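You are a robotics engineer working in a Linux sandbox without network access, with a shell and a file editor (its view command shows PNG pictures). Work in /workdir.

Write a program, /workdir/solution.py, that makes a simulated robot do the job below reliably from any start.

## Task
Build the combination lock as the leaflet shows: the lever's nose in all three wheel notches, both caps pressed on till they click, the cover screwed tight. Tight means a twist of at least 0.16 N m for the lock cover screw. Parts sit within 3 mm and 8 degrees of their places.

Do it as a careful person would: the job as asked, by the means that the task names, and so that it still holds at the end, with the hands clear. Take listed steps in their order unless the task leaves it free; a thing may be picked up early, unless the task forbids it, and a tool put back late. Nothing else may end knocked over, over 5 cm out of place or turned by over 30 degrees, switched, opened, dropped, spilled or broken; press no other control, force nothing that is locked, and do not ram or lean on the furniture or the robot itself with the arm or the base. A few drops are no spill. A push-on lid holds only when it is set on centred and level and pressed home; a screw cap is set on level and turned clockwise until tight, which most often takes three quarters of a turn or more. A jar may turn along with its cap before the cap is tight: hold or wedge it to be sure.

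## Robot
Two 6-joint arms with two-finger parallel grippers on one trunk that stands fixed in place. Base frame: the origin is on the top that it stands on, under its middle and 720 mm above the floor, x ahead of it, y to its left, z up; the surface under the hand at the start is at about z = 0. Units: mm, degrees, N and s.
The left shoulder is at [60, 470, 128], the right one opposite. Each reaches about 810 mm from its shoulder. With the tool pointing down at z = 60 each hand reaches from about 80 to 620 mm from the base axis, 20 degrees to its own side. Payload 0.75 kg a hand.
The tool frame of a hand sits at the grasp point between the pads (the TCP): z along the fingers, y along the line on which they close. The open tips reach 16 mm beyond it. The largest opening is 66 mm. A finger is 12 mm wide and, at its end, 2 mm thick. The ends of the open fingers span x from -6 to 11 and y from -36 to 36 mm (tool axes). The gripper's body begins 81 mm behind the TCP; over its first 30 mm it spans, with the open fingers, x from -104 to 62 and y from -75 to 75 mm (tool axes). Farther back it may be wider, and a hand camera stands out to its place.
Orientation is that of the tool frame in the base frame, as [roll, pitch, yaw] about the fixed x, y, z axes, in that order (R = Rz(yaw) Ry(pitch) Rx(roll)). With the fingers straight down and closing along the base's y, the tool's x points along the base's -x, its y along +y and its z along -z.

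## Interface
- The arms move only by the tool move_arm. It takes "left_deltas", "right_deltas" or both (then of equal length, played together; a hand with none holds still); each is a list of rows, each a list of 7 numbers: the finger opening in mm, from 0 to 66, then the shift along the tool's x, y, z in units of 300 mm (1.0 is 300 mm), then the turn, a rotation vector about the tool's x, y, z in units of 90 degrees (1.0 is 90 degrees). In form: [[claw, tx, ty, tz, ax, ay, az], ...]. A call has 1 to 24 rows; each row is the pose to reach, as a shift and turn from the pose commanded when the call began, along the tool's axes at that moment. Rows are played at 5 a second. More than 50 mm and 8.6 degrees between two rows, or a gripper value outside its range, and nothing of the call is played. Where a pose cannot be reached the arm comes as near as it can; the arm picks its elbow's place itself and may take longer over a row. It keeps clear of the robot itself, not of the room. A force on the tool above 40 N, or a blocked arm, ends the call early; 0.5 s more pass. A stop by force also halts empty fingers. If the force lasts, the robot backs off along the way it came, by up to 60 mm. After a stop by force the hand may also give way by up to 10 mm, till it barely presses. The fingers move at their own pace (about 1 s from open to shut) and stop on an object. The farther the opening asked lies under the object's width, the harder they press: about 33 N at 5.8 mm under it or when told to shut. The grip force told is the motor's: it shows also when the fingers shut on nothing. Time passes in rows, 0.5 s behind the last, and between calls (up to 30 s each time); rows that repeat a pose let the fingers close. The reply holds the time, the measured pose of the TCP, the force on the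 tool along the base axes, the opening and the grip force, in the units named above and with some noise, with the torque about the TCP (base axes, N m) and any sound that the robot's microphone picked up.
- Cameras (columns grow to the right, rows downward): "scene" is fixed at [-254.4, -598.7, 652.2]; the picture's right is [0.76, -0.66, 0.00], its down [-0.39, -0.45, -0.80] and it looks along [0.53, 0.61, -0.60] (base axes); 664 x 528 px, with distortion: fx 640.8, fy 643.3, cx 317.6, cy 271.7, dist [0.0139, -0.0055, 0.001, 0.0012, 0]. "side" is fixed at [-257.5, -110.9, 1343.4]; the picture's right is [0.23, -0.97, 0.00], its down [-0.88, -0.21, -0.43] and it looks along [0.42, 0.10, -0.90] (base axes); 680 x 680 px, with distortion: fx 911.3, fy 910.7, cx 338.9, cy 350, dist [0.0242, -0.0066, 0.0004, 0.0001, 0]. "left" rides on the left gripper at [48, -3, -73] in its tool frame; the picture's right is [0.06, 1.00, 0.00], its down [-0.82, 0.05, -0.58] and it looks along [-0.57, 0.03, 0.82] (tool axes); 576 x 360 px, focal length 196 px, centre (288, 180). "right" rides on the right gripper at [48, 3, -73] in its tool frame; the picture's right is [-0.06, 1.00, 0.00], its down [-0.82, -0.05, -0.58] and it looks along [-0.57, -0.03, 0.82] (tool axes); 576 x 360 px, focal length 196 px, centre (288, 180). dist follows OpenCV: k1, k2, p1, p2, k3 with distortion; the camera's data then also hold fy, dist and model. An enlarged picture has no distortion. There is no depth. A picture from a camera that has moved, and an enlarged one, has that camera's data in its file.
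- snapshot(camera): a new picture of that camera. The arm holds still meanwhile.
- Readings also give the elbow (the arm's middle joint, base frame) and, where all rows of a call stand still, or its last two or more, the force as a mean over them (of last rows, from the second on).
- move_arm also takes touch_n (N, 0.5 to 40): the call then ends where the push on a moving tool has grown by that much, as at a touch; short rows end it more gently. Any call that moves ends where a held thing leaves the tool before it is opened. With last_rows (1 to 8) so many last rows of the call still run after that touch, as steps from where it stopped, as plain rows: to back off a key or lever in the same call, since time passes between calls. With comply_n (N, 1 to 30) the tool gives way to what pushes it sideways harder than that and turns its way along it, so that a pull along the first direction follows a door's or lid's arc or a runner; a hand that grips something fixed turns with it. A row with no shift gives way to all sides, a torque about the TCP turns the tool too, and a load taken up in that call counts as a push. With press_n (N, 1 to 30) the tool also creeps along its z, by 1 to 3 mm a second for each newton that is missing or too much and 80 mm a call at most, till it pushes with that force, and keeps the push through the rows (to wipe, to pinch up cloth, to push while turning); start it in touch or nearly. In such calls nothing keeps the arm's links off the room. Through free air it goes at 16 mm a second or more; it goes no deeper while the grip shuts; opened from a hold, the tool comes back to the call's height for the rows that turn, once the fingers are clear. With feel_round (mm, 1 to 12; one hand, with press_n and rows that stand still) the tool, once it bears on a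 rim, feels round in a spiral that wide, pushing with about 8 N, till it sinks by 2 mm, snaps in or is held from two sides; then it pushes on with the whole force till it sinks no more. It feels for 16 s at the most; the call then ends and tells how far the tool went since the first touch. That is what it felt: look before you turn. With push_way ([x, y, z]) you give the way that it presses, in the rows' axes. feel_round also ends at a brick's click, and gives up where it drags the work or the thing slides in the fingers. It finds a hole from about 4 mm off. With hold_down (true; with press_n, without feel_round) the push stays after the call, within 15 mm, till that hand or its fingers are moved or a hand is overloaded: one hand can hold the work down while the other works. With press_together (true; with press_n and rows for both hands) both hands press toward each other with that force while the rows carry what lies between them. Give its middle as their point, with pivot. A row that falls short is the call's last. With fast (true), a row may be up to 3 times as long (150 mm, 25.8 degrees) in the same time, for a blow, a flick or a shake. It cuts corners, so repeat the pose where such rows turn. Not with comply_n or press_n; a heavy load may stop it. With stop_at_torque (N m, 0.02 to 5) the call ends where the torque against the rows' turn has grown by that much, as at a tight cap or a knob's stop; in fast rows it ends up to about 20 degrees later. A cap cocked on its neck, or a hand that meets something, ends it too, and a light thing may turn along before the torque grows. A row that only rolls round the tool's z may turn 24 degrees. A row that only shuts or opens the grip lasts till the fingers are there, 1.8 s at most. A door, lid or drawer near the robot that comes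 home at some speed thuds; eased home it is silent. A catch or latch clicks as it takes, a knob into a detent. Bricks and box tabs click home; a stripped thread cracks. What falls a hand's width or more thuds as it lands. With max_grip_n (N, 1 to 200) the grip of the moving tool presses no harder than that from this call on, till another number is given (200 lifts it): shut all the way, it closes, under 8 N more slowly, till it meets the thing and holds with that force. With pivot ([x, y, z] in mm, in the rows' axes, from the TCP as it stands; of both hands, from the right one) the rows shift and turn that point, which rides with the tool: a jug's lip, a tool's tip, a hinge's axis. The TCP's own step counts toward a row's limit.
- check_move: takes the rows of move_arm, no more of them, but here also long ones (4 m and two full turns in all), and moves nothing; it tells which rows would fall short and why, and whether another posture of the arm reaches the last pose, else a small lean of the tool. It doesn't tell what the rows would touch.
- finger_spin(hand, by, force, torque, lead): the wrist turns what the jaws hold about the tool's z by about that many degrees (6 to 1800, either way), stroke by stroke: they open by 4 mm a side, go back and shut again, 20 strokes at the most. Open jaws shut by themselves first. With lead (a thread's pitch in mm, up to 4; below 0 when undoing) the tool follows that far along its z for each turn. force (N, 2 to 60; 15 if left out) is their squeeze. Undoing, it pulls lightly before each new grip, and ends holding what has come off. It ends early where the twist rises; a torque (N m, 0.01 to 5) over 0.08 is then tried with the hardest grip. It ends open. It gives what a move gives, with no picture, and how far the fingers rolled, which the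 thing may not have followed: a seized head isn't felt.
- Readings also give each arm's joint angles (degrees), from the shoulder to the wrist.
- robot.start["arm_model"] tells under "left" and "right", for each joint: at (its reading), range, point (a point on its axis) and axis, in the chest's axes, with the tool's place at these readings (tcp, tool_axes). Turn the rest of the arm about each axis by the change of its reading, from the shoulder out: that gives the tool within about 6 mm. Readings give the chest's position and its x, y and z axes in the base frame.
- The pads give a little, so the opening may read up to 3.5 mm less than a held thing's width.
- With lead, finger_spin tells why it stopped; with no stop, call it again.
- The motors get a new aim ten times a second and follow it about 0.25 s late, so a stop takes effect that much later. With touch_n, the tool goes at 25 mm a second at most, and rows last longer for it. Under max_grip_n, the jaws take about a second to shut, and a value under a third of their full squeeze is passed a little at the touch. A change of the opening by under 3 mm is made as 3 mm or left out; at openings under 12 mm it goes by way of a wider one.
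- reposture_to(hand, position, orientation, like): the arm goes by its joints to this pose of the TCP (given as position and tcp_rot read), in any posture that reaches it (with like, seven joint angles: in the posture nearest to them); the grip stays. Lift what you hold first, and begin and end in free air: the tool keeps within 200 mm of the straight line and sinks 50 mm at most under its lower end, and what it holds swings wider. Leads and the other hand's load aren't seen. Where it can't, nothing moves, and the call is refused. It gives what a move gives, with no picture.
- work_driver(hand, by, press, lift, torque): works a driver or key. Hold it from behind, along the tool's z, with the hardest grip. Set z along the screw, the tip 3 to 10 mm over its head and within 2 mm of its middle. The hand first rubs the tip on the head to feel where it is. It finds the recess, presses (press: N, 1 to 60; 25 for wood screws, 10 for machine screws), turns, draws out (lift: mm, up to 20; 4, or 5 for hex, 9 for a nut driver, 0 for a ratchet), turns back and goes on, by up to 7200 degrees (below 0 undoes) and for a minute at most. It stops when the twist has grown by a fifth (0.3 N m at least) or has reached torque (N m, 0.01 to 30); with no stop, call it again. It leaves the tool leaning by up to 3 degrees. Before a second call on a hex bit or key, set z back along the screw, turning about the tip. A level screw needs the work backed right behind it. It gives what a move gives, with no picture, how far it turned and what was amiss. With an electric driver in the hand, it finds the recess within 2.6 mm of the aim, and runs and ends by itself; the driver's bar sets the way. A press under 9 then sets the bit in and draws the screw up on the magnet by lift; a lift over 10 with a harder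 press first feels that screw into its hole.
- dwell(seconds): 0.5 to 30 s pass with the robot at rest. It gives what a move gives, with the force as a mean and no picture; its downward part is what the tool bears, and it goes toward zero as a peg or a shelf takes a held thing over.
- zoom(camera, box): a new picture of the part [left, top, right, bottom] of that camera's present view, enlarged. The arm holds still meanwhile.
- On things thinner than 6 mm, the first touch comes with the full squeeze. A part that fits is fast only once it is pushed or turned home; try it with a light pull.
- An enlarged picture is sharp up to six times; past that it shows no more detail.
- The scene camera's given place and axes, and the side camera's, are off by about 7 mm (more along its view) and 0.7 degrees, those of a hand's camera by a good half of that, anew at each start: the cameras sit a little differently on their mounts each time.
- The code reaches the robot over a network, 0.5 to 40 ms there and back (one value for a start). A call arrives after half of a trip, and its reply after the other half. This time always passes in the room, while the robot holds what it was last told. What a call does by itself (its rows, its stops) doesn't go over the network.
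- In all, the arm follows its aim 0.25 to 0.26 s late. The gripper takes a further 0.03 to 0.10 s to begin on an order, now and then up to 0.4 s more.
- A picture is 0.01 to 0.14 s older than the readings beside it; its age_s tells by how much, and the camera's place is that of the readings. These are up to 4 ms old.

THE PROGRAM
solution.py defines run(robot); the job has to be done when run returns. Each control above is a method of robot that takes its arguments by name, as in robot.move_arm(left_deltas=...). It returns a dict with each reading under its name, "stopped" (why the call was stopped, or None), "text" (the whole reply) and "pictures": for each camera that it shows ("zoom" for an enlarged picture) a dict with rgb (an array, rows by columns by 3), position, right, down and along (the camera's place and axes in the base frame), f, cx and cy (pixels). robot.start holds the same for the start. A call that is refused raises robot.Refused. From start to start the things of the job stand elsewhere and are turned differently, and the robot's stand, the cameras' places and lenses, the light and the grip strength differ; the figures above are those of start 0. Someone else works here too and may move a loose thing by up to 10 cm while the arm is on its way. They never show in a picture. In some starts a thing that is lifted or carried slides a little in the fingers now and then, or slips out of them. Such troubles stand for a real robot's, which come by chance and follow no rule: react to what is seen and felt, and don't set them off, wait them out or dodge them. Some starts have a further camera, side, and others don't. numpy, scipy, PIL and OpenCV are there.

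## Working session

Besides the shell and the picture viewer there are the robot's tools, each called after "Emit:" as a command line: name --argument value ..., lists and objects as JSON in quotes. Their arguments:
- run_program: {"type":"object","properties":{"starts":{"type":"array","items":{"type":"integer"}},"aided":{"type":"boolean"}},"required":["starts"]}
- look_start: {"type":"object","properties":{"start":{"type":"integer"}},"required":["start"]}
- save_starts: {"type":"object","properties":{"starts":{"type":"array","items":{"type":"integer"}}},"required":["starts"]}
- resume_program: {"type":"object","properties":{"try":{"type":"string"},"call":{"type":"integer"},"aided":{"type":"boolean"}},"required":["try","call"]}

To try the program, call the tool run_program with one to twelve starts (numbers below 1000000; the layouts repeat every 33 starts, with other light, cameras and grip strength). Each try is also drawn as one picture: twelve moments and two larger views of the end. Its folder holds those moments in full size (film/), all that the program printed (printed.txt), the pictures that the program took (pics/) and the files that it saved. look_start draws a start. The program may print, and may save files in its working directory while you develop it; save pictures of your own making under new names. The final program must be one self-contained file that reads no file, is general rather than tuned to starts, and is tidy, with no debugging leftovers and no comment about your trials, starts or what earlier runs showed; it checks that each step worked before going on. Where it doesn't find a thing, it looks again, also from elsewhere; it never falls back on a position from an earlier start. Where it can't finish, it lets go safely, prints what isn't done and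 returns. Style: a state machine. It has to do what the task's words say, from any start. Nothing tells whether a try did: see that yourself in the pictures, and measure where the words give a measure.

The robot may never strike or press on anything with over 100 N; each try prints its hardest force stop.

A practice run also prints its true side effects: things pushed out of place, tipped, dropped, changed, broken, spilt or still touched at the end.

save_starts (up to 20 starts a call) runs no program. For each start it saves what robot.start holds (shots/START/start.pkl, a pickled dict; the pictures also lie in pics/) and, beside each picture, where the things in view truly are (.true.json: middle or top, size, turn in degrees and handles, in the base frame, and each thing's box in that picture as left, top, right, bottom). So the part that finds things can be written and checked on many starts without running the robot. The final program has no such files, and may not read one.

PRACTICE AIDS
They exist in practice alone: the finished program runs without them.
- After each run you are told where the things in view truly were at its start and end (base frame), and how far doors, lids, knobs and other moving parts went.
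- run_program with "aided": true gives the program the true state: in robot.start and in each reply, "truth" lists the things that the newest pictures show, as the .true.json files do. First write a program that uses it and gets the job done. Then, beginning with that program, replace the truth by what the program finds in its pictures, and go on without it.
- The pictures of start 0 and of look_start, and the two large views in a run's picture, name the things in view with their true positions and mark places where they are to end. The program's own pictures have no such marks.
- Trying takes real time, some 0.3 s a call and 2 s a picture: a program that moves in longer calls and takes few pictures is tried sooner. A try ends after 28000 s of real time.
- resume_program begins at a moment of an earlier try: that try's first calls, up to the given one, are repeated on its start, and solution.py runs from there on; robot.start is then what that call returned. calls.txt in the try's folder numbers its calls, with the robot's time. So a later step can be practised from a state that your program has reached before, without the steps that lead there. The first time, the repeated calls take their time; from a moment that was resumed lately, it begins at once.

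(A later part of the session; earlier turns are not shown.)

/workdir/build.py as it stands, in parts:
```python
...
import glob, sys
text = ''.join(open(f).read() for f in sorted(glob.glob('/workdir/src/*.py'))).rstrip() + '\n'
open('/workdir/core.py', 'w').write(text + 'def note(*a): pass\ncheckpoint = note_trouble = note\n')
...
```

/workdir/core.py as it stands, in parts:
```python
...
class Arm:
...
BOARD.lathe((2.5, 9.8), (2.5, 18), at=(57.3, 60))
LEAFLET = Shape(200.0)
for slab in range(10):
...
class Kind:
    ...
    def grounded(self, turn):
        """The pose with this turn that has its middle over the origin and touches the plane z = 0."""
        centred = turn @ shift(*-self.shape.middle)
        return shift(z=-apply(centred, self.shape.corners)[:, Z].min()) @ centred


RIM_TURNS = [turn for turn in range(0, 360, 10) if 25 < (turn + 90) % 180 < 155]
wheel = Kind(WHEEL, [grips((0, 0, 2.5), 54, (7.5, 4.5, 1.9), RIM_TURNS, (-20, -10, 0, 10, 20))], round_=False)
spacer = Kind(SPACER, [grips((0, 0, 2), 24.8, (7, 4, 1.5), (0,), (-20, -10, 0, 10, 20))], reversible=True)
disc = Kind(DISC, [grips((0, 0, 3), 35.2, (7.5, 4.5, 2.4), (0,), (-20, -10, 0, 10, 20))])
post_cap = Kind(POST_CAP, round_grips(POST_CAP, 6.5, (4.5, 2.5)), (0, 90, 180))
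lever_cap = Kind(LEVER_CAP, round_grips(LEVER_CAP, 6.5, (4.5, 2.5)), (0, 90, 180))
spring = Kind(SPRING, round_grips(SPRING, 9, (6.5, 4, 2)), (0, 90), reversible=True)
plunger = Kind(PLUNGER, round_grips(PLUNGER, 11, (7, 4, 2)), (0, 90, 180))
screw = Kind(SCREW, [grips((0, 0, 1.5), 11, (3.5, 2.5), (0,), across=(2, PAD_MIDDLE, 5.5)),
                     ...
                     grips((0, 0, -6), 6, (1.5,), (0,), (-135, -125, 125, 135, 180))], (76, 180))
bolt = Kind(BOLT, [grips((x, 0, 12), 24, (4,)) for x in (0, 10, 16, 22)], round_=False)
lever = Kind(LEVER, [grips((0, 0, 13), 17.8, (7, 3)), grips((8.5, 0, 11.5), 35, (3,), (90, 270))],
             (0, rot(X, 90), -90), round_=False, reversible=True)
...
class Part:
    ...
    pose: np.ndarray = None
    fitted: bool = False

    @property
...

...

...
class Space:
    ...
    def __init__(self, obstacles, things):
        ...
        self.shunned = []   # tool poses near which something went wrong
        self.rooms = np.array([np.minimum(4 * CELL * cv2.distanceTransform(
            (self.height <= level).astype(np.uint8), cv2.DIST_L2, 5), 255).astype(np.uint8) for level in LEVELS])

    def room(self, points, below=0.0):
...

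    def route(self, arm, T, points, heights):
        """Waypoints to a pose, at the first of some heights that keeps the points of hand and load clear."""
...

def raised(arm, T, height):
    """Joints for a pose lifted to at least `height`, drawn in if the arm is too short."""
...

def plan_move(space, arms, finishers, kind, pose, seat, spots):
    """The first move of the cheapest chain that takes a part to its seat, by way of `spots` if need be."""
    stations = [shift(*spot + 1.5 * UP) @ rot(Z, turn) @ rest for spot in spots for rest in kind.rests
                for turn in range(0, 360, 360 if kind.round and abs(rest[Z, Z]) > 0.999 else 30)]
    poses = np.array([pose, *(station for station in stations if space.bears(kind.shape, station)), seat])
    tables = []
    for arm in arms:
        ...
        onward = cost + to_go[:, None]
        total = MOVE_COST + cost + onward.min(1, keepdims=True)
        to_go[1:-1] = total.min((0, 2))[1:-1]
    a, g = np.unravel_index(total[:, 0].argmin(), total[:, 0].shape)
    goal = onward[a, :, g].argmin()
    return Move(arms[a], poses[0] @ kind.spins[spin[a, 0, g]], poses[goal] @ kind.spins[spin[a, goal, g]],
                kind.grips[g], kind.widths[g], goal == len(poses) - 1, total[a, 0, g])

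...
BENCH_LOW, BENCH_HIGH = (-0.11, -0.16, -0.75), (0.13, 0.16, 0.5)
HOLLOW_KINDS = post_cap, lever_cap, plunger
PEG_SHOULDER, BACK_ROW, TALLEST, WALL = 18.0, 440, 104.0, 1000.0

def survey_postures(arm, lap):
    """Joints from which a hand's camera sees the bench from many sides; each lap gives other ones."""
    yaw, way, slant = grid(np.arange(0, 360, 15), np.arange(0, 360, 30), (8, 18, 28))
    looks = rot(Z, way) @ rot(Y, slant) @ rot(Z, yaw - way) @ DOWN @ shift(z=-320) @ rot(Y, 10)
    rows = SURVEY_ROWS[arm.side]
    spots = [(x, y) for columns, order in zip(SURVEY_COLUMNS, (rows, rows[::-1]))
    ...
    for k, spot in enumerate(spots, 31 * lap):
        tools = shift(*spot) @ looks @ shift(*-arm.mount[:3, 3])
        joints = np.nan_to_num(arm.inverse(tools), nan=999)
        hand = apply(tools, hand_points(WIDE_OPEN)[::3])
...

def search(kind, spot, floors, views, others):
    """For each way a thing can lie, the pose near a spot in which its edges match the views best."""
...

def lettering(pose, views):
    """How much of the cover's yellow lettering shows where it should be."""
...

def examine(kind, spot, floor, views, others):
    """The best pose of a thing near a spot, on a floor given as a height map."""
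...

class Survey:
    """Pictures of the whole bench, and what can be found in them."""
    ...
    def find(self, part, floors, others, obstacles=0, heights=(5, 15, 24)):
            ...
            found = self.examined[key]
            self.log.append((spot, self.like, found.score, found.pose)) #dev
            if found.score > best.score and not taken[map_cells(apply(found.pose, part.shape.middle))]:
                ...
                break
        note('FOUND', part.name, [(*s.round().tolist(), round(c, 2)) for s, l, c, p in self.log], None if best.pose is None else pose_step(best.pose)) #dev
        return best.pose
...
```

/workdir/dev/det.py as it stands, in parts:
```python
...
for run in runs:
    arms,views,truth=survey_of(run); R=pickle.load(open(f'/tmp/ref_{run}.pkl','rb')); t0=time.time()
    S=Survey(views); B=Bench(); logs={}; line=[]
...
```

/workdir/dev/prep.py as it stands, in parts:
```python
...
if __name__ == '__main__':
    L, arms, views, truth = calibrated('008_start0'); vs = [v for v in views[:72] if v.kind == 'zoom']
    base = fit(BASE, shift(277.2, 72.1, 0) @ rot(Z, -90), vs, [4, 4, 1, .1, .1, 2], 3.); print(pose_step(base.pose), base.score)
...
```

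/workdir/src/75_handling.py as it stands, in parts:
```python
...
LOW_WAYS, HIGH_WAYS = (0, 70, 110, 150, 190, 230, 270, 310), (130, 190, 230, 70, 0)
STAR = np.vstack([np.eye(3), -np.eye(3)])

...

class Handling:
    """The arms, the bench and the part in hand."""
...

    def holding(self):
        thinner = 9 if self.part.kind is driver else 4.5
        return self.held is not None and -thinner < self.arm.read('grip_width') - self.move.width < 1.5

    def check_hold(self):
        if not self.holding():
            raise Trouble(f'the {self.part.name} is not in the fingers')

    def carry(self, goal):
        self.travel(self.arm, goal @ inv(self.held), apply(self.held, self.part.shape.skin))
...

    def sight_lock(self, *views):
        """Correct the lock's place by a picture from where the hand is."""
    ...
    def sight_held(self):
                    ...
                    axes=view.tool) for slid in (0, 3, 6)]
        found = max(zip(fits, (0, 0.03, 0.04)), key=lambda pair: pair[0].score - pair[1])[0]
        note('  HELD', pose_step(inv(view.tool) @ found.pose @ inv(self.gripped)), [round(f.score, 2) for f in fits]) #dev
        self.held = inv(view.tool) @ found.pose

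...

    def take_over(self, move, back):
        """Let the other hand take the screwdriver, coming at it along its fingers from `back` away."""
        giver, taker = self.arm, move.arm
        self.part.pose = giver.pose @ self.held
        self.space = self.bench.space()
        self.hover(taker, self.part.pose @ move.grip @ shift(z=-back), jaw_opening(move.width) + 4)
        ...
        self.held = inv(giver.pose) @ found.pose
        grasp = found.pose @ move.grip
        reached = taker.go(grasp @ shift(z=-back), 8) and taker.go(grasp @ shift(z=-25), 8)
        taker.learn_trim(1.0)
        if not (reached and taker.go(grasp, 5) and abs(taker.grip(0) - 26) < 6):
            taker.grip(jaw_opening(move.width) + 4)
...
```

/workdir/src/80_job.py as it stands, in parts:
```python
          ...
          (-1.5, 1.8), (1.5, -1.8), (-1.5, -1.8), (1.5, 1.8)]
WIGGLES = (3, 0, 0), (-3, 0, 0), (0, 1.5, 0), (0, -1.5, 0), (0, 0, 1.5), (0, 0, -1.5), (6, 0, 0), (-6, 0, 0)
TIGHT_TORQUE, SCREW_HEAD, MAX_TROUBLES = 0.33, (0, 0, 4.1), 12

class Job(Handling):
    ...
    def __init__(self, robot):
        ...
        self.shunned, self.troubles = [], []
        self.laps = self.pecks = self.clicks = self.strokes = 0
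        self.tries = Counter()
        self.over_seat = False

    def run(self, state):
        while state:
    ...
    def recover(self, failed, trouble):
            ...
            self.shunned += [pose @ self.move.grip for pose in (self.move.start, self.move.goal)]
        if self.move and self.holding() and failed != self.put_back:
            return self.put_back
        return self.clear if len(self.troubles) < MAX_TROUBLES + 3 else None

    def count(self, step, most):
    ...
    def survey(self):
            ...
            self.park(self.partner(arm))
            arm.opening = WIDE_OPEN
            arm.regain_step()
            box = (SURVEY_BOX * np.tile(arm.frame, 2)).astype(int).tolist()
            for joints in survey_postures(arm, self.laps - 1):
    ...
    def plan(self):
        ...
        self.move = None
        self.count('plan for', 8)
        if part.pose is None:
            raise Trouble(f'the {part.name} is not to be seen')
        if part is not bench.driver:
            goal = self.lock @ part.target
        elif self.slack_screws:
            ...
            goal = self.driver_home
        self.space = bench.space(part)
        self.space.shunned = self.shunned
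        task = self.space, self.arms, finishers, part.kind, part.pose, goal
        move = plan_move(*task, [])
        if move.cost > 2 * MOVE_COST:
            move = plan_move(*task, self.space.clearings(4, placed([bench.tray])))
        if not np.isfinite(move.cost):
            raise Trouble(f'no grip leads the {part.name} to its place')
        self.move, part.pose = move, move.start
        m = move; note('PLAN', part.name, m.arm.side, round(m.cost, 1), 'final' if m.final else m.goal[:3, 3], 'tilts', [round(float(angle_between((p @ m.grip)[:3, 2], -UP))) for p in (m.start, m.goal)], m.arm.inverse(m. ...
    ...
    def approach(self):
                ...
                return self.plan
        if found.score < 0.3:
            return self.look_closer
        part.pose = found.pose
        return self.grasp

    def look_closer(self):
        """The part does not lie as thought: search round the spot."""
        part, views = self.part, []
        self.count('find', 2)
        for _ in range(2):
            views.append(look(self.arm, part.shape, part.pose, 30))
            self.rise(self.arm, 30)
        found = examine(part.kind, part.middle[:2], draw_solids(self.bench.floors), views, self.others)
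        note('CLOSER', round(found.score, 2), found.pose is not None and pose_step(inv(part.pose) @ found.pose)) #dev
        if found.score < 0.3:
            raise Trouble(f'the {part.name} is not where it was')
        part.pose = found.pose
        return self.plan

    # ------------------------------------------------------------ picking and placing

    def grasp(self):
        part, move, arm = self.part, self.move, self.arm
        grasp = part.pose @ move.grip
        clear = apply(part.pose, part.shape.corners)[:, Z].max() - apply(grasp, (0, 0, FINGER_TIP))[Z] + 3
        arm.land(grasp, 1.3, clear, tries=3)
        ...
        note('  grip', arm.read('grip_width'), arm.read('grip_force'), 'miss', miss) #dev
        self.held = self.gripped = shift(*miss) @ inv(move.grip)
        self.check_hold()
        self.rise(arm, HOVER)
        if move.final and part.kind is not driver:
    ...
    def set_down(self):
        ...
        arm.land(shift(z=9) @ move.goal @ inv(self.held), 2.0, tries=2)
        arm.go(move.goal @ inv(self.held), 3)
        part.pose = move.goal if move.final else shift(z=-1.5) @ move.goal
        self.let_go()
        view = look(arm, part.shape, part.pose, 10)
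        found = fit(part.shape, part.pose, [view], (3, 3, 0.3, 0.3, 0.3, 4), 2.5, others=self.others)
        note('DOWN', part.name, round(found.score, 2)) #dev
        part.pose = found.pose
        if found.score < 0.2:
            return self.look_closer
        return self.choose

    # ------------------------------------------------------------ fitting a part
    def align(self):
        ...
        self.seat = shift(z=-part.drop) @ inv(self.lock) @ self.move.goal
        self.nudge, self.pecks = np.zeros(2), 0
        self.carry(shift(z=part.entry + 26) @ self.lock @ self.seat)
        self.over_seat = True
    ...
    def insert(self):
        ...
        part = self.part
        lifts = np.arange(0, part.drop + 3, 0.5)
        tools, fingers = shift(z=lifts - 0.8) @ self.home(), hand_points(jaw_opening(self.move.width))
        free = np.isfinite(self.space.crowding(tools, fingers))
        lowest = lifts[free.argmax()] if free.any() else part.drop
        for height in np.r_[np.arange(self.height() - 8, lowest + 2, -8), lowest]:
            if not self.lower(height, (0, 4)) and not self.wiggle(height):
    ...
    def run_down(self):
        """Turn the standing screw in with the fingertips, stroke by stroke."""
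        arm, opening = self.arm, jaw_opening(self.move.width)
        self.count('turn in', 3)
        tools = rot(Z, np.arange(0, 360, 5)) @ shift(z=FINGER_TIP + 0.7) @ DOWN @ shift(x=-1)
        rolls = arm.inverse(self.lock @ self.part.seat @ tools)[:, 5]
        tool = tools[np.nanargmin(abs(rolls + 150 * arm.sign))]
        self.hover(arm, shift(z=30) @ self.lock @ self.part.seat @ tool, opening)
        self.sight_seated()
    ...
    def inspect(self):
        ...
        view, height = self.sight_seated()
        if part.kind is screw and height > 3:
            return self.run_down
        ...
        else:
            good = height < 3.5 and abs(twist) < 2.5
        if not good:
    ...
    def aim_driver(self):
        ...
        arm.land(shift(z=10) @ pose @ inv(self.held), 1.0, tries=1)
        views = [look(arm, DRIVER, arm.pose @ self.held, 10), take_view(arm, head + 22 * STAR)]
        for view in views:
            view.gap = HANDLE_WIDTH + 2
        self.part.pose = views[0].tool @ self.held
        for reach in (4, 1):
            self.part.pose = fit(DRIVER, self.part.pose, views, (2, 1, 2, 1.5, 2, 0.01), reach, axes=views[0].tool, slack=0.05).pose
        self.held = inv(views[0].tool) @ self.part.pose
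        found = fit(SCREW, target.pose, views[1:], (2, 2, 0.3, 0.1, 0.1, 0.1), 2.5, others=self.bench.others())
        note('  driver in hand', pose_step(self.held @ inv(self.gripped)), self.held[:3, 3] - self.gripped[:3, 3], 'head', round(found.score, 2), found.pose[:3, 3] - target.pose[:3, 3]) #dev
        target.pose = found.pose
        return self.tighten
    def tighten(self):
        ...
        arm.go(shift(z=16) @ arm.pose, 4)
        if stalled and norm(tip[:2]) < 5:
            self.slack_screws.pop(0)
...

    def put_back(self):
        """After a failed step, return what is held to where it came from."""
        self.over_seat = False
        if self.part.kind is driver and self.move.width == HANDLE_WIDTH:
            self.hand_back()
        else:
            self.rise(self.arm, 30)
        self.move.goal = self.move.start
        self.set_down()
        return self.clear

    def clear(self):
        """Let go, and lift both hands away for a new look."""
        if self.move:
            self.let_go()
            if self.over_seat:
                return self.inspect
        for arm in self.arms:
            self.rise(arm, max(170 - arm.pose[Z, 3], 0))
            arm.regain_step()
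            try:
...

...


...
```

View /tmp/a.png

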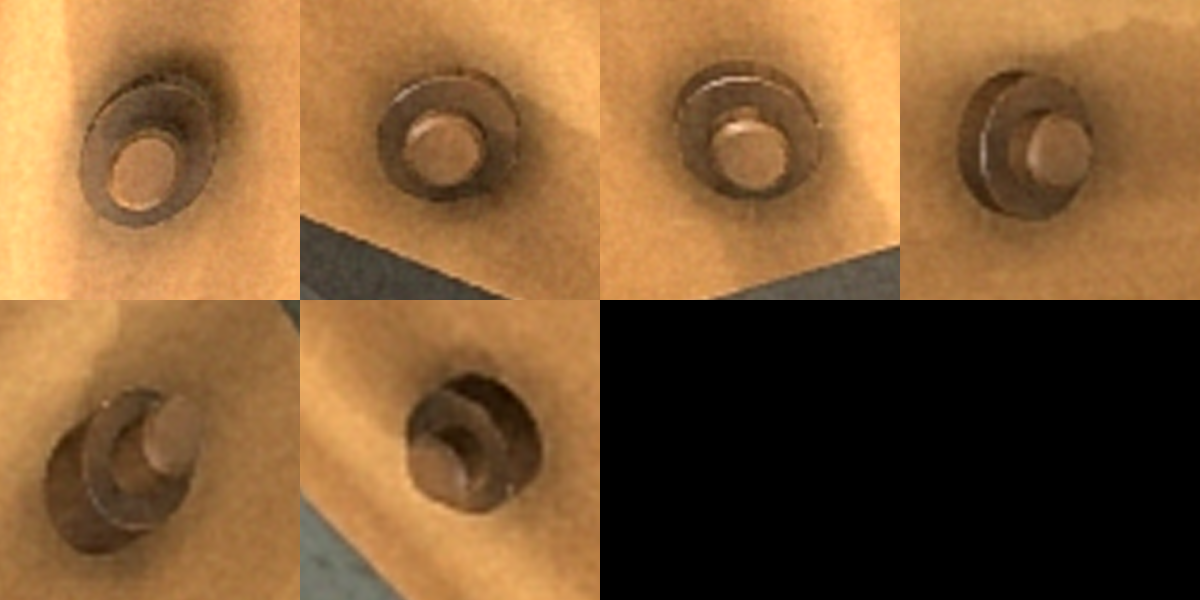

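```bash
cd /workdir && cp -r src /tmp/src_027 && python3 - <<'E'
import sys; sys.path.insert(0,'/workdir')
from dev.ed import sub, cut
f='src/50_parts.py'
sub(f,("""        centred = turn @ shift(*-self.shape.middle)
""","""        centred = shift(*-apply(turn, self.shape.middle)) @ turn
"""),
("""        \"\"\"The pose with this turn that has its middle over the origin and touches the plane z = 0.\"\"\"""",
 """        \"\"\"The pose with this turn whose middle is over the origin and that touches the plane z = 0.\"\"\""""),
("""        return shift(z=-apply(centred, self.shape.corners)[:, Z].min()) @ centred
""","""        return shift(z=-apply(centred, self.shape.corners)[:, Z].min()) @ centred

    def attitudes(self, step):
        \"\"\"Its rests, turned about the vertical in steps.\"\"\"
        return [rot(Z, turn) @ rest for rest in self.rests
                for turn in np.arange(0, 360, 360 if self.round and abs(rest[Z, Z]) > 0.999 else step)]

    def leans(self, pose):
        \"\"\"Whether it lies otherwise than it would on a level floor.\"\"\"
        return angle_between((np.array(self.rests)[:, None] @ self.spins)[..., Z, :3], pose[Z, :3]).min() > 5
"""),
("""bolt = Kind(BOLT, [grips((x, 0, 12), 24, (4,)) for x in (0, 10, 16, 22)], round_=False)
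""","""bolt = Kind(BOLT, [*(grips((x, 0, 12), 24, (4,)) for x in (0, 10, 16, 22)),
                   grips((-0.2, 0, 13), 57.5, (3,), (90, 270), range(-60, 61, 5))],
            (0, rot(X, 90), rot(X, -90), 90, 199), round_=False)
"""),
("""LEAFLET = Shape(200.0)""","""PEG = Shape(5.0).lathe((10, 0), (10, 18)).lathe((5, 18), (5, 25))
LEAFLET = Shape(200.0)"""),
("""    fitted: bool = False
""","""    leads: list = None          # spots where it may lie
    fitted: bool = False
"""))
f='src/60_space.py'
sub(f,("""    stations = [shift(*spot + 1.5 * UP) @ rot(Z, turn) @ rest for spot in spots for rest in kind.rests
                for turn in range(0, 360, 360 if kind.round and abs(rest[Z, Z]) > 0.999 else 30)]
    poses = np.array([pose, *(station for station in stations if space.bears(kind.shape, station)), seat])
""","""    poses = np.array([pose, *stations, seat])
"""),
("""def plan_move(space, arms, finishers, kind, pose, seat, spots):
    \"\"\"The first move of the cheapest chain that takes a part to its seat, by way of `spots` if need be.\"\"\"
""","""def plan_move(space, arms, finishers, kind, pose, seat, stations):
    \"\"\"The first move of the cheapest chain that takes a part to its seat, by way of `stations` if need be.

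    A part that leans on something is better set down level first.
    \"\"\"
"""),
("""    a, g = np.unravel_index(total[:, 0].argmin(), total[:, 0].shape)
    goal = onward[a, :, g].argmin()
""","""    onward[:, -1] += 4 * MOVE_COST * kind.leans(pose)
    total = MOVE_COST + cost[:, :1] + onward
    a, goal, g = np.unravel_index(total.argmin(), total.shape)
"""),
("goal == len(poses) - 1, total[a, 0, g])","goal == len(poses) - 1, total[a, goal, g])"),
("""        total = MOVE_COST + cost + onward.min(1, keepdims=True)
        to_go[1:-1] = total.min((0, 2))[1:-1]
""","""        to_go[1:-1] = MOVE_COST + (cost + onward.min(1, keepdims=True)).min((0, 2))[1:-1]
"""),
("""        self.rooms = np.array([np.minimum(4 * CELL * cv2.distanceTransform(
            (self.height <= level).astype(np.uint8), cv2.DIST_L2, 5), 255).astype(np.uint8) for level in LEVELS])
""","""        self.rooms = np.array([(4 * CELL * np.minimum(cv2.distanceTransform(
            (self.height <= level).astype(np.uint8), cv2.DIST_L2, 5), 42)).astype(np.uint8) for level in LEVELS])
"""),
("""    def route(self, arm, T, points, heights):""","""    def stations(self, kind, keep_off):
        \"\"\"Poses in which a part can be let go over a clearing.\"\"\"
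        fall = 4.5 if kind is screw else 1.5
        poses = [shift(*spot + fall * UP) @ rest for spot in self.clearings(4, keep_off) for rest in kind.attitudes(30)]
        return [pose for pose in poses if self.bears(kind.shape, pose)]

    def vantages(self, arm, point):
        \"\"\"Tool poses from which the hand's camera sees a point from near by and from up to three sides.\"\"\"
        tools, way, slant = camera_poses(arm, point, 180)
        cost = self.hand_cost(arm, tools, np.full(len(tools), WIDE_OPEN)) + abs(slant - 25) / 8
        chosen = []
        while len(chosen) < 3 and np.isfinite(cost.min()):
            best = cost.argmin()
            chosen.append(tools[best])
            cost[abs(wrap(way - way[best])) < 80] = np.inf
        return chosen

    def route(self, arm, T, points, heights):"""),
("""def raised(arm, T, height):""","""def camera_poses(arm, point, distance):
    \"\"\"Tool poses that show a point above the fingers, with the side and the slant from which each looks.\"\"\"
    yaw, way, slant = grid(np.arange(0, 360, 15), np.arange(0, 360, 30), (8, 18, 28))
    looks = rot(Z, way) @ rot(Y, slant) @ rot(Z, yaw - way) @ DOWN @ shift(z=-distance) @ rot(Y, 10)
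    return shift(*point) @ looks @ shift(*-arm.mount[:3, 3]), way, slant


def raised(arm, T, height):"""),
("""def plan_move(""","""def plan_retreat(space, move, kind, stations):
    \"\"\"Where to set down a part that is in hand: on a clearing, else where it came from.\"\"\"
    poses = np.array([move.start, *(station @ spin for station in stations for spin in kind.spins)])
    tools = poses @ move.grip
    cost = (angle_between(tools[:, :3, Z], -UP) / 35) ** 2
    rows = np.flatnonzero((cost < 2.7) & (abs(tools[:, Z, Y]) < 0.3))
    cost = cost[rows] + space.hand_cost(move.arm, tools[rows], np.full(len(rows), jaw_opening(move.width)))
    cost[rows == 0] += 4 * MOVE_COST
    return poses[rows[cost.argmin()]] if np.isfinite(cost).any() else move.start


def plan_move("""))
f='src/70_bench.py'
sub(f,("""    yaw, way, slant = grid(np.arange(0, 360, 15), np.arange(0, 360, 30), (8, 18, 28))
    looks = rot(Z, way) @ rot(Y, slant) @ rot(Z, yaw - way) @ DOWN @ shift(z=-320) @ rot(Y, 10)
""",""),
("        tools = shift(*spot) @ looks @ shift(*-arm.mount[:3, 3])\n","        tools, way, slant = camera_poses(arm, spot, 320)\n"),
("PEG_SHOULDER, BACK_ROW","LEANS = [rot(Z, way) @ rot(Y, lean) @ rot(Z, -way) for lean, step in ((18, 60), (36, 36)) for way in range(0, 360, step)]\nPEG_SHOULDER, BACK_ROW"))
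cut(f,"def search(kind","def lettering",'''def search(shape, attitudes, spot, floors, views, others):
    """For each attitude of a shape, the pose near a spot in which its edges match the views best."""
    span, trials = shape.grain * np.arange(-6, 7), []
    for levels, attitude in product(np.split(floors, np.flatnonzero(np.diff((floors + 1) // 22)) + 1), attitudes):
        offsets, pose = np.transpose(grid(span, span, levels - levels.mean())), shift(*spot, levels.mean()) @ attitude
        middle, total, count = apply(pose, shape.middle), np.zeros(len(offsets)), 0
        for view in views:
            _, pixels, normals, scale = seen_edges(shape, pose, view, others)
            if len(pixels) > 6:
                level = int(np.clip(np.log2(shape.grain * scale.mean()), 0, 4))
                maps, few = edge_maps(view, level), slice(None, None, len(pixels) // 80 + 1)
                moved = pixels[few, None] + view.project(middle + offsets)[0] - view.project(middle)[0]
                column, row = np.clip(np.rint(moved / 2 ** level), 0, np.array(maps.shape[:0:-1]) - 1).astype(int).T
                total += maps[np.rint(heading(normals[few]) / 22.5).astype(int) % 8, row, column].sum(1) / 255
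                count += len(moved)
        trials.append(Fit(shift(*offsets[total.argmax()]) @ pose, total.max() / (count + 20), count))
    trials.sort(key=lambda trial: -trial.score)
    starts = []
    for trial in trials:
        if trial.score > max(0.8 * trials[0].score, 0.2) and len(starts) < 4 and all(
                norm(pose_step(inv(pose) @ trial.pose) / [8, 8, 8, 20, 20, 20]) > 1 for pose in starts):
            starts.append(trial.pose)
    return starts


def colour_of(shape, pose, views, white):
    """The tint that a placed shape shows."""
    points = apply(pose, shape.middle + 0.75 * (shape.skin - shape.middle))
    pixels = [view.project(points)[0] for view in views]
    seen = np.vstack([sample(view.rgb, spots)[view.inside(spots)] for view, spots in zip(views, pixels)])
    return np.median(tint(seen.astype(np.float32), white), 0)


''')
cut(f,"def examine(","class Survey",'''def examine(kind, spot, floor, views, others, leans=()):
    """The best pose of a thing near a spot, on a floor given as a height map.

    Where the floor is uneven the thing may lean; `leans` are the turns from which that is tried.
    """
    shape = kind.shape
    under, around = (np.unique(floor[map_cells(spot + np.transpose(grid(span, span)))]) - 0.3
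                     for span in ((-8, 8), shape.radius * np.linspace(-1, 1, 7)))
    if kind in PEGGED_KINDS and under.max() > 0:
        under = np.union1d(under, PEG_SHOULDER - 0.3)
    middle = np.r_[spot, under.max() + apply(kind.rests[0], shape.middle)[Z] + 2]
    others = [(other, pose) for other, pose in others
              if norm(apply(pose, other.middle) - middle) < other.radius + shape.radius + 40]
    views = best_views(views, middle, others, 7)

    def refine(pose, reach, tilt=0.1, lift=0.7):
        found = fit(shape, pose, views, (reach, reach, lift, tilt, tilt, 8), reach, others=others)
        return found if found.seen > 60 else Fit(pose)

    def best(fits):
        return max(fits, key=lambda found: found.score, default=Fit(None))

    attitudes = kind.attitudes(min(15, 120 * shape.grain / shape.radius))
    found = best(refine(pose, 1.2 * shape.grain) for pose in search(shape, attitudes, spot, under, views, others))
    if len(views) < 2 or not (found.score or leans):
        return Fit(None)
    if kind is cover and found.score:
        return refine(max((found.pose, found.pose @ rot(Z, 180)), key=lambda pose: lettering(pose, views)), 3)
    if len(around) > 1 and found.score < 0.65:
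        attitudes = [kind.grounded(lean @ attitude) for lean in leans for attitude in attitudes]
        starts = search(shape, attitudes, spot, np.arange(around[0], under[-1] + 6, 4), views, others)
        leaning = best(refine(refine(pose, 3.5, 12, 4).pose, 2.0, 8, 3) for pose in [found.pose] * bool(found.score) + starts)
        if leaning.score > found.score + 0.05:
            return leaning
    if found.score and kind in HOLLOW_KINDS and abs(found.pose[Z, Z]) > 0.9 and hollowness(shape, found.pose, views, others) < 0:
        return refine(found.pose @ shape.flip, 1.0)
    return found


''')
sub(f,("HOLLOW_KINDS = post_cap, lever_cap, plunger","HOLLOW_KINDS, PEGGED_KINDS = (post_cap, lever_cap, plunger), (wheel, spacer, disc)"),
("self.log.append((spot, self.like, found.score, found.pose)) #dev","self.log.append((spot, self.like, found.score, found.pose, found.score and colour_of(part.shape, found.pose, best_views(self.views, apply(found.pose, part.shape.middle), others, 7) or self.views, self.white))) #dev"),
("for s, l, c, p in self.log]","for s, l, c, p, k in self.log]"))
E
python3 build.py dev/log.py dev/h.py
cat > dev/col.py <<'E'
"""colour statistics of true and false candidates -> /tmp/col_<run>.pkl"""
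from dev.lap import *
import core
runs=(RUNS+['027_start0','027_start2'])[int(sys.argv[1])::2]
for run in runs:
    views=lap(run,0)[1] if run[:3]=='027' else survey_of(run)[1]
    S=Survey(views); B=Bench(); logs={}
    core.note=lambda *a: logs.__setitem__(a[1],list(S.log))
    B.take_stock(S); pickle.dump((logs,{p.name:p.pose for p in [B.lock,B.board,B.tray,B.driver]+B.parts},S.white),open(f'/tmp/col_{run}.pkl','wb')); print(run,flush=True)
E
(./py -W ignore dev/col.py 0 > /tmp/c0.txt 2>&1 &) ; (./py -W ignore dev/col.py 1 > /tmp/c1.txt 2>&1 &); sleep 60; cat /tmp/c0.txt /tmp/c1.txt; ps -eo rss,cmd | grep col.py | head -3
```

```text
2180 lines
026_start4
 2588 grep col.py
```

```bash
cd /workdir && free -m && python3 - <<'E'
import sys; sys.path.insert(0,'/workdir')
from dev.ed import sub, cut
f='src/75_handling.py'
cut(f,"    def holding(self):","    def carry",'''    def holding(self):
        return self.held is not None and self.arm.read('grip_width') > 2

    def check_hold(self):
        if not self.holding():
            raise Trouble(f'the {self.part.name} is not in the fingers')

''')
sub(f,("STAR = np.vstack","WIGGLES = (3, 0, 0), (-3, 0, 0), (0, 1.5, 0), (0, -1.5, 0), (0, 0, 1.5), (0, 0, -1.5), (6, 0, 0), (-6, 0, 0)\nSTAR = np.vstack"),
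("""    def sight_lock(self, *views):""","""    def least_lift(self, T, most):
        \"\"\"How little above a pose the fingers have room to open.\"\"\"
        lifts = np.arange(0, most + 0.1, 0.5)
        free = np.isfinite(self.space.crowding(shift(z=lifts - 0.8) @ T, hand_points(jaw_opening(self.move.width))))
        return lifts[free.argmax()] if free.any() else most

    def sight_lock(self, *views):"""),
("""        found = max(zip(fits, (0, 0.03, 0.04)), key=lambda pair: pair[0].score - pair[1])[0]
        note('  HELD', pose_step(inv(view.tool) @ found.pose @ inv(self.gripped)), [round(f.score, 2) for f in fits]) #dev
""","""        found = likeliest(fits)
        note('  HELD', pose_step(inv(view.tool) @ found.pose @ inv(self.gripped)), [round(f.score, 2) for f in fits]) #dev
        if found.score < 0.25:
            raise Trouble(f'the {part.name} sits askew in the fingers')
"""),
("""        found = max(zip(fits, (0, 0.03, 0.04)), key=lambda pair: pair[0].score - pair[1])[0]
""","""        found = likeliest(fits)
"""),
("        if found.score < 0.2:\n            raise Trouble(f'the {part.name} is not in the lock')","        if found.score < 0.3:\n            raise Trouble(f'the {part.name} is not in the lock')"),
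("""class Handling:""","""def likeliest(fits):
    \"\"\"The first of some fits, unless another is clearly better.\"\"\"
    return max(fits, key=lambda found: found.score + 0.03 * (found is fits[0]))


class Handling:"""))
cut(f,"        self.part.pose = giver.pose @ self.held\n        self.space","        grasp = found.pose @ move.grip",'''        self.sight_driver()
        self.space = self.bench.space()
        self.hover(taker, self.part.pose @ move.grip @ shift(z=-back), jaw_opening(move.width) + 4)
        pose = giver.pose @ self.held
        fingers = finger_shape(round(giver.read('grip_width'), 1)), giver.pose
        found = fit(DRIVER, pose, [look(taker, DRIVER, pose, 10)], (2, 2, 1, 1.5, 1.5, 0.01), 4, axes=pose, others=[fingers])
        note('  in giver', pose_step(inv(pose) @ found.pose), round(found.score, 2)) #dev
''')
sub(f,("""    def take_over(self, move, back):""","""    def sight_driver(self, *views):
        \"\"\"Measure how the screwdriver sits in the fingers; it may have slid along its axis or sagged.\"\"\"
        views = [look(self.arm, DRIVER, self.arm.pose @ self.held, 10), *views]
        for view in views:
            view.gap = self.move.width + 2
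        tool = views[0].tool
        pose = tool @ self.held
        found = likeliest([fit(DRIVER, pose @ shift(z=slid), views, (3, 1, 3, 1.5, 3, 1), 4, axes=tool, slack=0.05)
                           for slid in (0, -6, 6)])
        self.part.pose = fit(DRIVER, found.pose, views, (2, 1, 2, 1.5, 2, 1), 1, axes=tool, slack=0.05).pose
        note('  driver in hand', pose_step(inv(pose) @ self.part.pose), round(found.score, 2)) #dev
        self.held = inv(tool) @ self.part.pose

    def take_over(self, move, back):"""),
("abs(taker.grip(0) - 26) < 6","17 < taker.grip(0) < 36"))

f='src/80_job.py'
sub(f,("WIGGLES = (3, 0, 0), (-3, 0, 0), (0, 1.5, 0), (0, -1.5, 0), (0, 0, 1.5), (0, 0, -1.5), (6, 0, 0), (-6, 0, 0)\n",""),
("self.laps = self.pecks = self.clicks = self.strokes = 0","self.laps = self.pecks = self.clicks = 0"),
("        self.over_seat = False\n\n    def run(","        self.over_seat = self.felt_home = False\n\n    def run("),
("""        if self.move and self.holding() and failed != self.put_back:
            return self.put_back
        return self.clear if len(self.troubles) < MAX_TROUBLES + 3 else None
""","""        if len(self.troubles) > MAX_TROUBLES + 4:
            return None
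        return self.clear if self.held is None or failed == self.put_back else self.put_back
"""),
("""            arm.opening = WIDE_OPEN
            arm.regain_step()
""","""            arm.opening, arm.mount = WIDE_OPEN, arm.told_mount
            arm.regain_step()
"""),
("""        if part.pose is None:
            raise Trouble(f'the {part.name} is not to be seen')
        if part is not""","""        if part.pose is None:
            return self.look_closer
        self.count('plan for', 10)
        if part is not"""),
("        self.count('plan for', 8)\n",""),
("""        self.space = bench.space(part)
        self.space.shunned = self.shunned
        task = self.space, self.arms, finishers, part.kind, part.pose, goal
        move = plan_move(*task, [])
        if move.cost > 2 * MOVE_COST:
            move = plan_move(*task, self.space.clearings(4, placed([bench.tray])))
        if not np.isfinite(move.cost):
            raise Trouble(f'no grip leads the {part.name} to its place')
""","""        for trim in (0, 8, 16):
            self.space = bench.space(part, trim)
            self.space.shunned = self.shunned
            task = self.space, self.arms, finishers, part.kind, part.pose, goal
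            move = plan_move(*task, [])
            if move.cost > 2 * MOVE_COST:
                move = plan_move(*task, self.stations())
            if np.isfinite(move.cost):
                break
        else:
            raise Trouble(f'no grip leads the {part.name} to its place')
"""),
("""        if found.score < 0.3:
            return self.look_closer
        part.pose = found.pose
        return self.grasp
""","""        if found.score < (0.25 if self.looked_closer else 0.42):
            part.leads.insert(0, part.middle[:2])
            return self.look_closer
        part.pose = found.pose
        return self.grasp
"""),
("self.over_seat = self.felt_home = False","self.over_seat = self.felt_home = self.looked_closer = False"),
("""        self.held = self.gripped = shift(*miss) @ inv(move.grip)
        self.check_hold()
""","""        if not -6 < arm.read('grip_width') - move.width < 1.5:
            raise Trouble(f'the fingers did not close on the {part.name} as they should')
        self.held = self.gripped = shift(*miss) @ inv(move.grip)
        self.looked_closer = False
"""),
("""        arm.go(move.goal @ inv(self.held), 3)
        part.pose = move.goal if move.final else shift(z=-1.5) @ move.goal
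""","""        corners = apply(move.goal, part.shape.corners)
        part.pose = shift(z=min(self.space.height[map_cells(corners)].max() - corners[:, Z].min(), 0)) @ move.goal
        tool = part.pose @ inv(self.held)
        arm.go(shift(z=1 + self.least_lift(shift(z=1) @ tool, 4)) @ tool, 3)
"""),
("""        view = look(arm, part.shape, part.pose, 10)
        found = fit(part.shape, part.pose, [view], (3, 3, 0.3, 0.3, 0.3, 4), 2.5, others=self.others)
        note('DOWN', part.name, round(found.score, 2)) #dev
        part.pose = found.pose
        if found.score < 0.2:
            return self.look_closer
        return self.choose
""","""        view = look(arm, part.shape, part.pose, 15)
        found = likeliest([fit(part.shape, part.pose, [view], (reach, reach, 0.3, 0.3, 0.3, 8), reach, others=self.others)
                           for reach in (2.5, 7)])
        note('DOWN', part.name, round(found.score, 2)) #dev
        part.pose, part.leads = found.pose, []
        return self.choose
"""),
("""        lifts = np.arange(0, part.drop + 3, 0.5)
        tools, fingers = shift(z=lifts - 0.8) @ self.home(), hand_points(jaw_opening(self.move.width))
        free = np.isfinite(self.space.crowding(tools, fingers))
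        lowest = lifts[free.argmax()] if free.any() else part.drop
""","""        lowest = self.least_lift(self.home(), part.drop + 1)
"""),
("""                break
        self.let_go()
        return self.inspect

    def run_down""","""                break
        self.felt_home = self.height() < 2.5
        self.let_go()
        return self.inspect

    def run_down"""),
("        self.nudge, self.pecks = np.zeros(2), 0\n","        self.nudge, self.pecks, self.felt_home = np.zeros(2), 0, False\n"),
("""        arm, opening = self.arm, jaw_opening(self.move.width)
        self.count('turn in', 3)
        tools = rot(Z, np.arange(0, 360, 5)) @ shift(z=FINGER_TIP + 0.7) @ DOWN @ shift(x=-1)
        rolls = arm.inverse(self.lock @ self.part.seat @ tools)[:, 5]
        tool = tools[np.nanargmin(abs(rolls + 150 * arm.sign))]
        self.hover(""","""        opening, choices = jaw_opening(11), []
        self.count('turn in', 3)
        tools = rot(Z, np.arange(0, 360, 5)) @ shift(z=FINGER_TIP + 0.7) @ DOWN @ shift(x=-1)
        for arm in self.arms:
            rolls = np.nan_to_num(arm.inverse(self.lock @ self.part.seat @ tools)[:, 5], nan=999)
            tool = tools[abs(rolls + 150 * arm.sign).argmin()]
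            cost = self.space.posture_cost(arm, shift(z=np.array([0, 45])) @ self.lock @ self.part.seat @ tool).max()
            choices.append((cost + (arm is not self.arm), arm, tool))
        _, arm, tool = min(choices, key=lambda choice: choice[0])
        self.move.arm = arm
        self.park(self.partner(arm))
        self.hover("""),
("        if part.kind is screw and height > 3:","        if part.kind is screw and (height > 3 or not self.tries['turn in']):"),
("good = height < 3.5 and abs(twist) < 2.5","good = height < (6 if self.felt_home else 3.5) and abs(twist) < 2.5"),
("""        views = [look(arm, DRIVER, arm.pose @ self.held, 10), take_view(arm, head + 22 * STAR)]
        for view in views:
            view.gap = HANDLE_WIDTH + 2
        self.part.pose = views[0].tool @ self.held
        for reach in (4, 1):
            self.part.pose = fit(DRIVER, self.part.pose, views, (2, 1, 2, 1.5, 2, 0.01), reach, axes=views[0].tool, slack=0.05).pose
        self.held = inv(views[0].tool) @ self.part.pose
        found = fit(SCREW, target.pose, views[1:], (2, 2, 0.3, 0.1, 0.1, 0.1), 2.5, others=self.bench.others())
        note('  driver in hand', pose_step(self.held @ inv(self.gripped)), self.held[:3, 3] - self.gripped[:3, 3], 'head', round(found.score, 2), found.pose[:3, 3] - target.pose[:3, 3]) #dev
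""","""        view = take_view(arm, head + 22 * STAR)
        self.sight_driver(view)
        found = fit(SCREW, target.pose, [view], (2, 2, 0.3, 0.1, 0.1, 0.1), 2.5, others=self.bench.others())
        note('  tip in hand', self.held[:3, 3] - self.gripped[:3, 3], 'head', round(found.score, 2), found.pose[:3, 3] - target.pose[:3, 3]) #dev
"""),
("if stalled and norm(tip[:2]) < 5:","if stalled and norm(tip[:2]) < 5 and tip[Z] < 3:"),
)
cut(f,"    def look_closer(self):","    # ------------------------------------------------------------ picking",'''    def look_closer(self):
        """Go to the next spot where the part may be, and look at it from several sides."""
        part, bench, views = self.part, self.bench, []
        part.pose = self.move = None
        if not part.leads:
            raise Trouble(f'the {part.name} is not to be seen')
        spot = part.leads.pop(0)
        self.space = bench.space()
        point = np.r_[spot, min(self.space.height[map_cells(spot)], 85) + 5]
        arm, tools = max(((arm, self.space.vantages(arm, point)) for arm in self.arms),
                         key=lambda option: len(option[1]) - norm(option[0].shoulder - point) / 1000)
        self.park(self.partner(arm))
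        arm.opening = WIDE_OPEN
        for tool in tools:
            self.travel(arm, tool)
            views.append(take_view(arm, point + (part.shape.radius + 25) * STAR))
        self.looked_closer = bench.identify(part, spot, views)
        return self.plan

''')
cut(f,"    def put_back(self):","    def finish(self):",'''    def put_back(self):
        """After a failed step, set down what is still in the fingers."""
        self.arm.grip(0)
        if self.holding():
            self.over_seat = False
            if self.move.width == HANDLE_WIDTH:
                self.hand_back()
            else:
                self.rise(self.arm, max(self.part.mouth + 8 - apply(self.arm.pose @ self.held, self.part.shape.corners)[:, Z].min(), 0))
            self.move.goal = plan_retreat(self.space, self.move, self.part.kind, self.stations())
            self.set_down()
        return self.clear

    def clear(self):
        """Let go, and lift both hands away for a new look."""
        if self.move:
            if self.holding():
                self.feel_down()
            self.let_go()
            if self.over_seat:
                return self.inspect
        for arm in self.arms:
            self.rise(arm, max(170 - arm.pose[Z, 3], 0))
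            arm.regain_step()
            try:
                self.park(arm)
            except Trouble:
                arm.follow(([arm.inverse(parking(arm))], 25))
        return self.survey if len(self.troubles) < MAX_TROUBLES else None

''')
sub('src/75_handling.py',("""    def least_lift(self""","""    def feel_down(self):
        \"\"\"Lower what is held until it rests on something.\"\"\"
        arm = self.arm
        lowest = apply(arm.pose @ self.held, self.part.shape.corners)[:, Z].min()
        for _ in range(int(lowest / 5) + 1):
            if not arm.go(shift(z=-5) @ arm.forward(arm.aim), 5) or (arm.pose - arm.forward(arm.aim))[Z, 3] > 5:
                break

    def stations(self):
        return self.space.stations(self.part.kind, placed([self.bench.tray]))

    def least_lift(self"""))
E
cat /tmp/c0.txt /tmp/c1.txt | wc -l
```

```text
               total        used        free      shared  buff/cache   available
Mem:            3984         850        2983          13         381        3134
Swap:              0           0           0
3
```

```bash
cd /workdir && while pgrep -f col.py >/dev/null; do sleep 5; done; cat /tmp/c0.txt /tmp/c1.txt | grep -v "^0" | head; cat > /tmp/s1.py <<'E'
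from dev.off import *
B=Bench(); P={p.name:p for p in [B.lock,B.board,B.tray,B.driver]+B.parts}
from collections import defaultdict
T=defaultdict(list); F=defaultdict(list)
for f in sorted(glob.glob('/tmp/col_0*.pkl')):
    run=f[9:-4]; logs,poses,white=pickle.load(open(f,'rb'))
    r=f'/tmp/ref_{run}.pkl'.replace('027_start2','026_start2').replace('027_start0','008_start0'); R=pickle.load(open(r,'rb'))
    for name,log in logs.items():
        key=name.rstrip(' 123'); p=P[name]
        refs=[apply(v[0],p.shape.middle) for k,v in R.items() if k.rstrip(' 123')==key]
        for spot,like,score,pose,col in log:
            if not score: continue
            ok=min(norm(apply(pose,p.shape.middle)[:2]-m[:2]) for m in refs)<9 if refs else pose is poses[name]
            (T if ok else F)[key].append((score,*col,like,run))
pickle.dump((T,F),open('/tmp/TF.pkl','wb'))
for k in T:
    t=np.array([x[:5] for x in T[k]]); print(k,len(t),'score %.2f..%.2f'%(t[:,0].min(),t[:,0].max()),'col',np.median(t[:,1:4],0),'min',t[:,1:4].min(0),'max',t[:,1:4].max(0),'like %.2f'%t[:,4].min())
    for x in sorted(F[k],reverse=True)[:4]:
        if x[0]>.27: print('      false',np.array(x[:5]),x[5])
E
./py -W ignore /tmp/s1.py
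```

```text
Still running in the background as job /tmp/bash_jobs.1000/c2f78546ba96 (pid 7503).
```

```bash
kill -- -$(cat /tmp/bash_jobs.1000/c2f78546ba96/pid); cd /workdir; ps -eo rss,cmd | grep "dev/co[l]" | cut -c1-20; cat /tmp/c0.txt /tmp/c1.txt | wc -l; cat /tmp/c0.txt /tmp/c1.txt | grep -v "^0" | head; cat > /tmp/s1.py <<'E'
from dev.off import *
B=Bench(); P={p.name:p for p in [B.lock,B.board,B.tray,B.driver]+B.parts}
from collections import defaultdict
T=defaultdict(list); F=defaultdict(list)
for f in sorted(glob.glob('/tmp/col_0*.pkl')):
    run=f[9:-4]; logs,poses,white=pickle.load(open(f,'rb'))
    if run[:3]=='027': continue
    R=pickle.load(open(f'/tmp/ref_{run}.pkl','rb'))
    for name,log in logs.items():
        key=name.rstrip(' 123'); p=P[name]
        refs=[apply(v[0],p.shape.middle) for k,v in R.items() if k.rstrip(' 123')==key]
        for spot,like,score,pose,col in log:
            if not score: continue
            ok=min(norm(apply(pose,p.shape.middle)[:2]-m[:2]) for m in refs)<9 if refs else pose is poses[name]
            (T if ok else F)[key].append((score,*col,like,run))
pickle.dump((T,F),open('/tmp/TF.pkl','wb'))
for k in T:
    t=np.array([x[:5] for x in T[k]]); print(k,len(t),'score %.2f..%.2f'%(t[:,0].min(),t[:,0].max()),'col',np.median(t[:,1:4],0),'min',t[:,1:4].min(0),'max',t[:,1:4].max(0),'like %.2f'%t[:,4].min())
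    for x in sorted(F[k],reverse=True)[:4]:
        if x[0]>.27: print('      false',np.array(x[:5]),x[5])
E
./py -W ignore /tmp/s1.py
```

```text
24
lock base 23 score 0.52..0.58 col [ 0.22 -0.35 -0.33] min [ 0.2  -0.41 -0.41] max [ 0.25 -0.26 -0.25] like 0.70
board 23 score 0.51..0.69 col [ 0.3  -0.34  0.22] min [ 0.23 -0.37 -0.03] max [ 0.35 -0.28  0.48] like 0.57
      false [ 0.38  0.33 -0.41  0.05  0.67] 008_start19
      false [ 0.37  0.32 -0.39  0.02  0.66] 008_start1
      false [ 0.37  0.32 -0.39 -0.09  0.64] 026_start10
      false [ 0.33  0.33 -0.4  -0.01  0.64] 008_start9
tray 23 score 0.65..0.79 col [ 0.31 -0.4  -0.05] min [ 0.29 -0.43 -0.14] max [ 0.33 -0.35  0.03] like 0.64
screwdriver 23 score 0.52..0.64 col [ 0.17 -0.06 -0.23] min [ 0.1  -0.1  -0.34] max [ 0.22 -0.02 -0.02] like 0.71
cover 23 score 0.54..0.65 col [-0.17 -0.29 -0.07] min [-0.2  -0.31 -0.16] max [-0.15 -0.27  0.03] like 0.64
bolt 23 score 0.46..0.66 col [ 0.08 -0.04  0.46] min [ 0.02 -0.11  0.28] max [0.14 0.03 0.67] like 0.34
      false [ 0.29  0.08 -0.06  0.66  0.17] 026_start2
brass wheel 23 score 0.61..0.72 col [ 0.3  -0.87  0.36] min [ 0.28 -0.9   0.2 ] max [ 0.32 -0.83  0.48] like 0.57
steel wheel 23 score 0.66..0.73 col [ 0.09 -0.09  0.48] min [ 0.08 -0.11  0.35] max [ 0.1  -0.05  0.58] like 0.33
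copper wheel 23 score 0.51..0.64 col [ 0.69 -0.59 -0.21] min [ 0.66 -0.63 -0.33] max [ 0.71 -0.56 -0.13] like 0.59
lever 23 score 0.45..0.63 col [ 0.27 -0.76  0.29] min [ 0.2  -0.88 -0.27] max [ 0.35 -0.62  0.76] like 0.62
      false [ 0.47  0.37 -0.44 -0.17  0.19] 026_start6
      false [ 0.46  0.36 -0.41 -0.1   0.13] 008_start9
      false [ 0.43  0.3  -0.32  0.03  0.33] 008_start9
      false [ 0.42  0.31 -0.34  0.07  0.31] 008_start19
drive disc 23 score 0.55..0.64 col [ 0.07  0.02 -0.65] min [ 0.05 -0.02 -0.8 ] max [ 0.09  0.04 -0.54] like 0.67
plunger 23 score 0.48..0.64 col [ 0.27 -0.78  0.29] min [ 0.22 -0.9  -0.04] max [ 0.35 -0.71  0.53] like 0.66
      false [ 0.57  0.26 -0.33 -0.16  0.34] 026_start5
      false [ 0.29  0.3  -0.32  0.1   0.36] 026_start5
spacer 68 score 0.61..0.79 col [-0.58 -0.57  0.33] min [-0.62 -0.61 -0.07] max [-0.41 -0.5   0.42] like 0.56
post cap 23 score 0.48..0.71 col [ 1.18 -0.19 -0.55] min [ 1.08 -0.24 -0.87] max [ 1.26 -0.13 -0.23] like 0.70
      false [ 0.35  0.33 -0.38  0.01  0.15] 008_start1
      false [ 0.34  0.04  0.01 -0.57  0.07] 008_start1
      false [ 0.33  0.29 -0.37  0.12  0.14] 026_start5
      false [ 0.33  0.32 -0.38  0.01  0.07] 008_start1
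lever cap 23 score 0.39..0.59 col [-0.35  0.53  0.  ] min [-0.45  0.47 -0.33] max [-0.23  0.58  0.17] like 0.68
      false [ 0.33 -0.48 -0.54  0.21  0.04] 026_start16
      false [ 0.29  0.09 -0.06  0.41  0.28] 026_start6
spring 23 score 0.38..0.80 col [ 0.07 -0.04  0.4 ] min [ 0.01 -0.13 -0.02] max [0.12 0.02 0.62] like 0.16
      false [ 0.36  0.29 -0.34  0.19  0.08] 008_start8
      false [ 0.35  0.    0.01 -0.1   0.13] 008_start3
      false [ 0.35  0.08 -0.06  0.74  0.37] 026_start16
      false [0.33 0.03 0.   0.13 0.27] 008_start0
screw 75 score 0.24..0.50 col [ 0.07 -0.03  0.26] min [-0.   -0.15 -0.14] max [0.16 0.04 0.51] like 0.09
      false [ 0.36  0.05 -0.02  0.21  0.18] 008_start19
      false [ 0.36  0.27 -0.35  0.33  0.09] 008_start8
      false [ 0.36  0.27 -0.35  0.33  0.09] 008_start8
      false [ 0.35  0.24 -0.26  0.15  0.22] 008_start1
```

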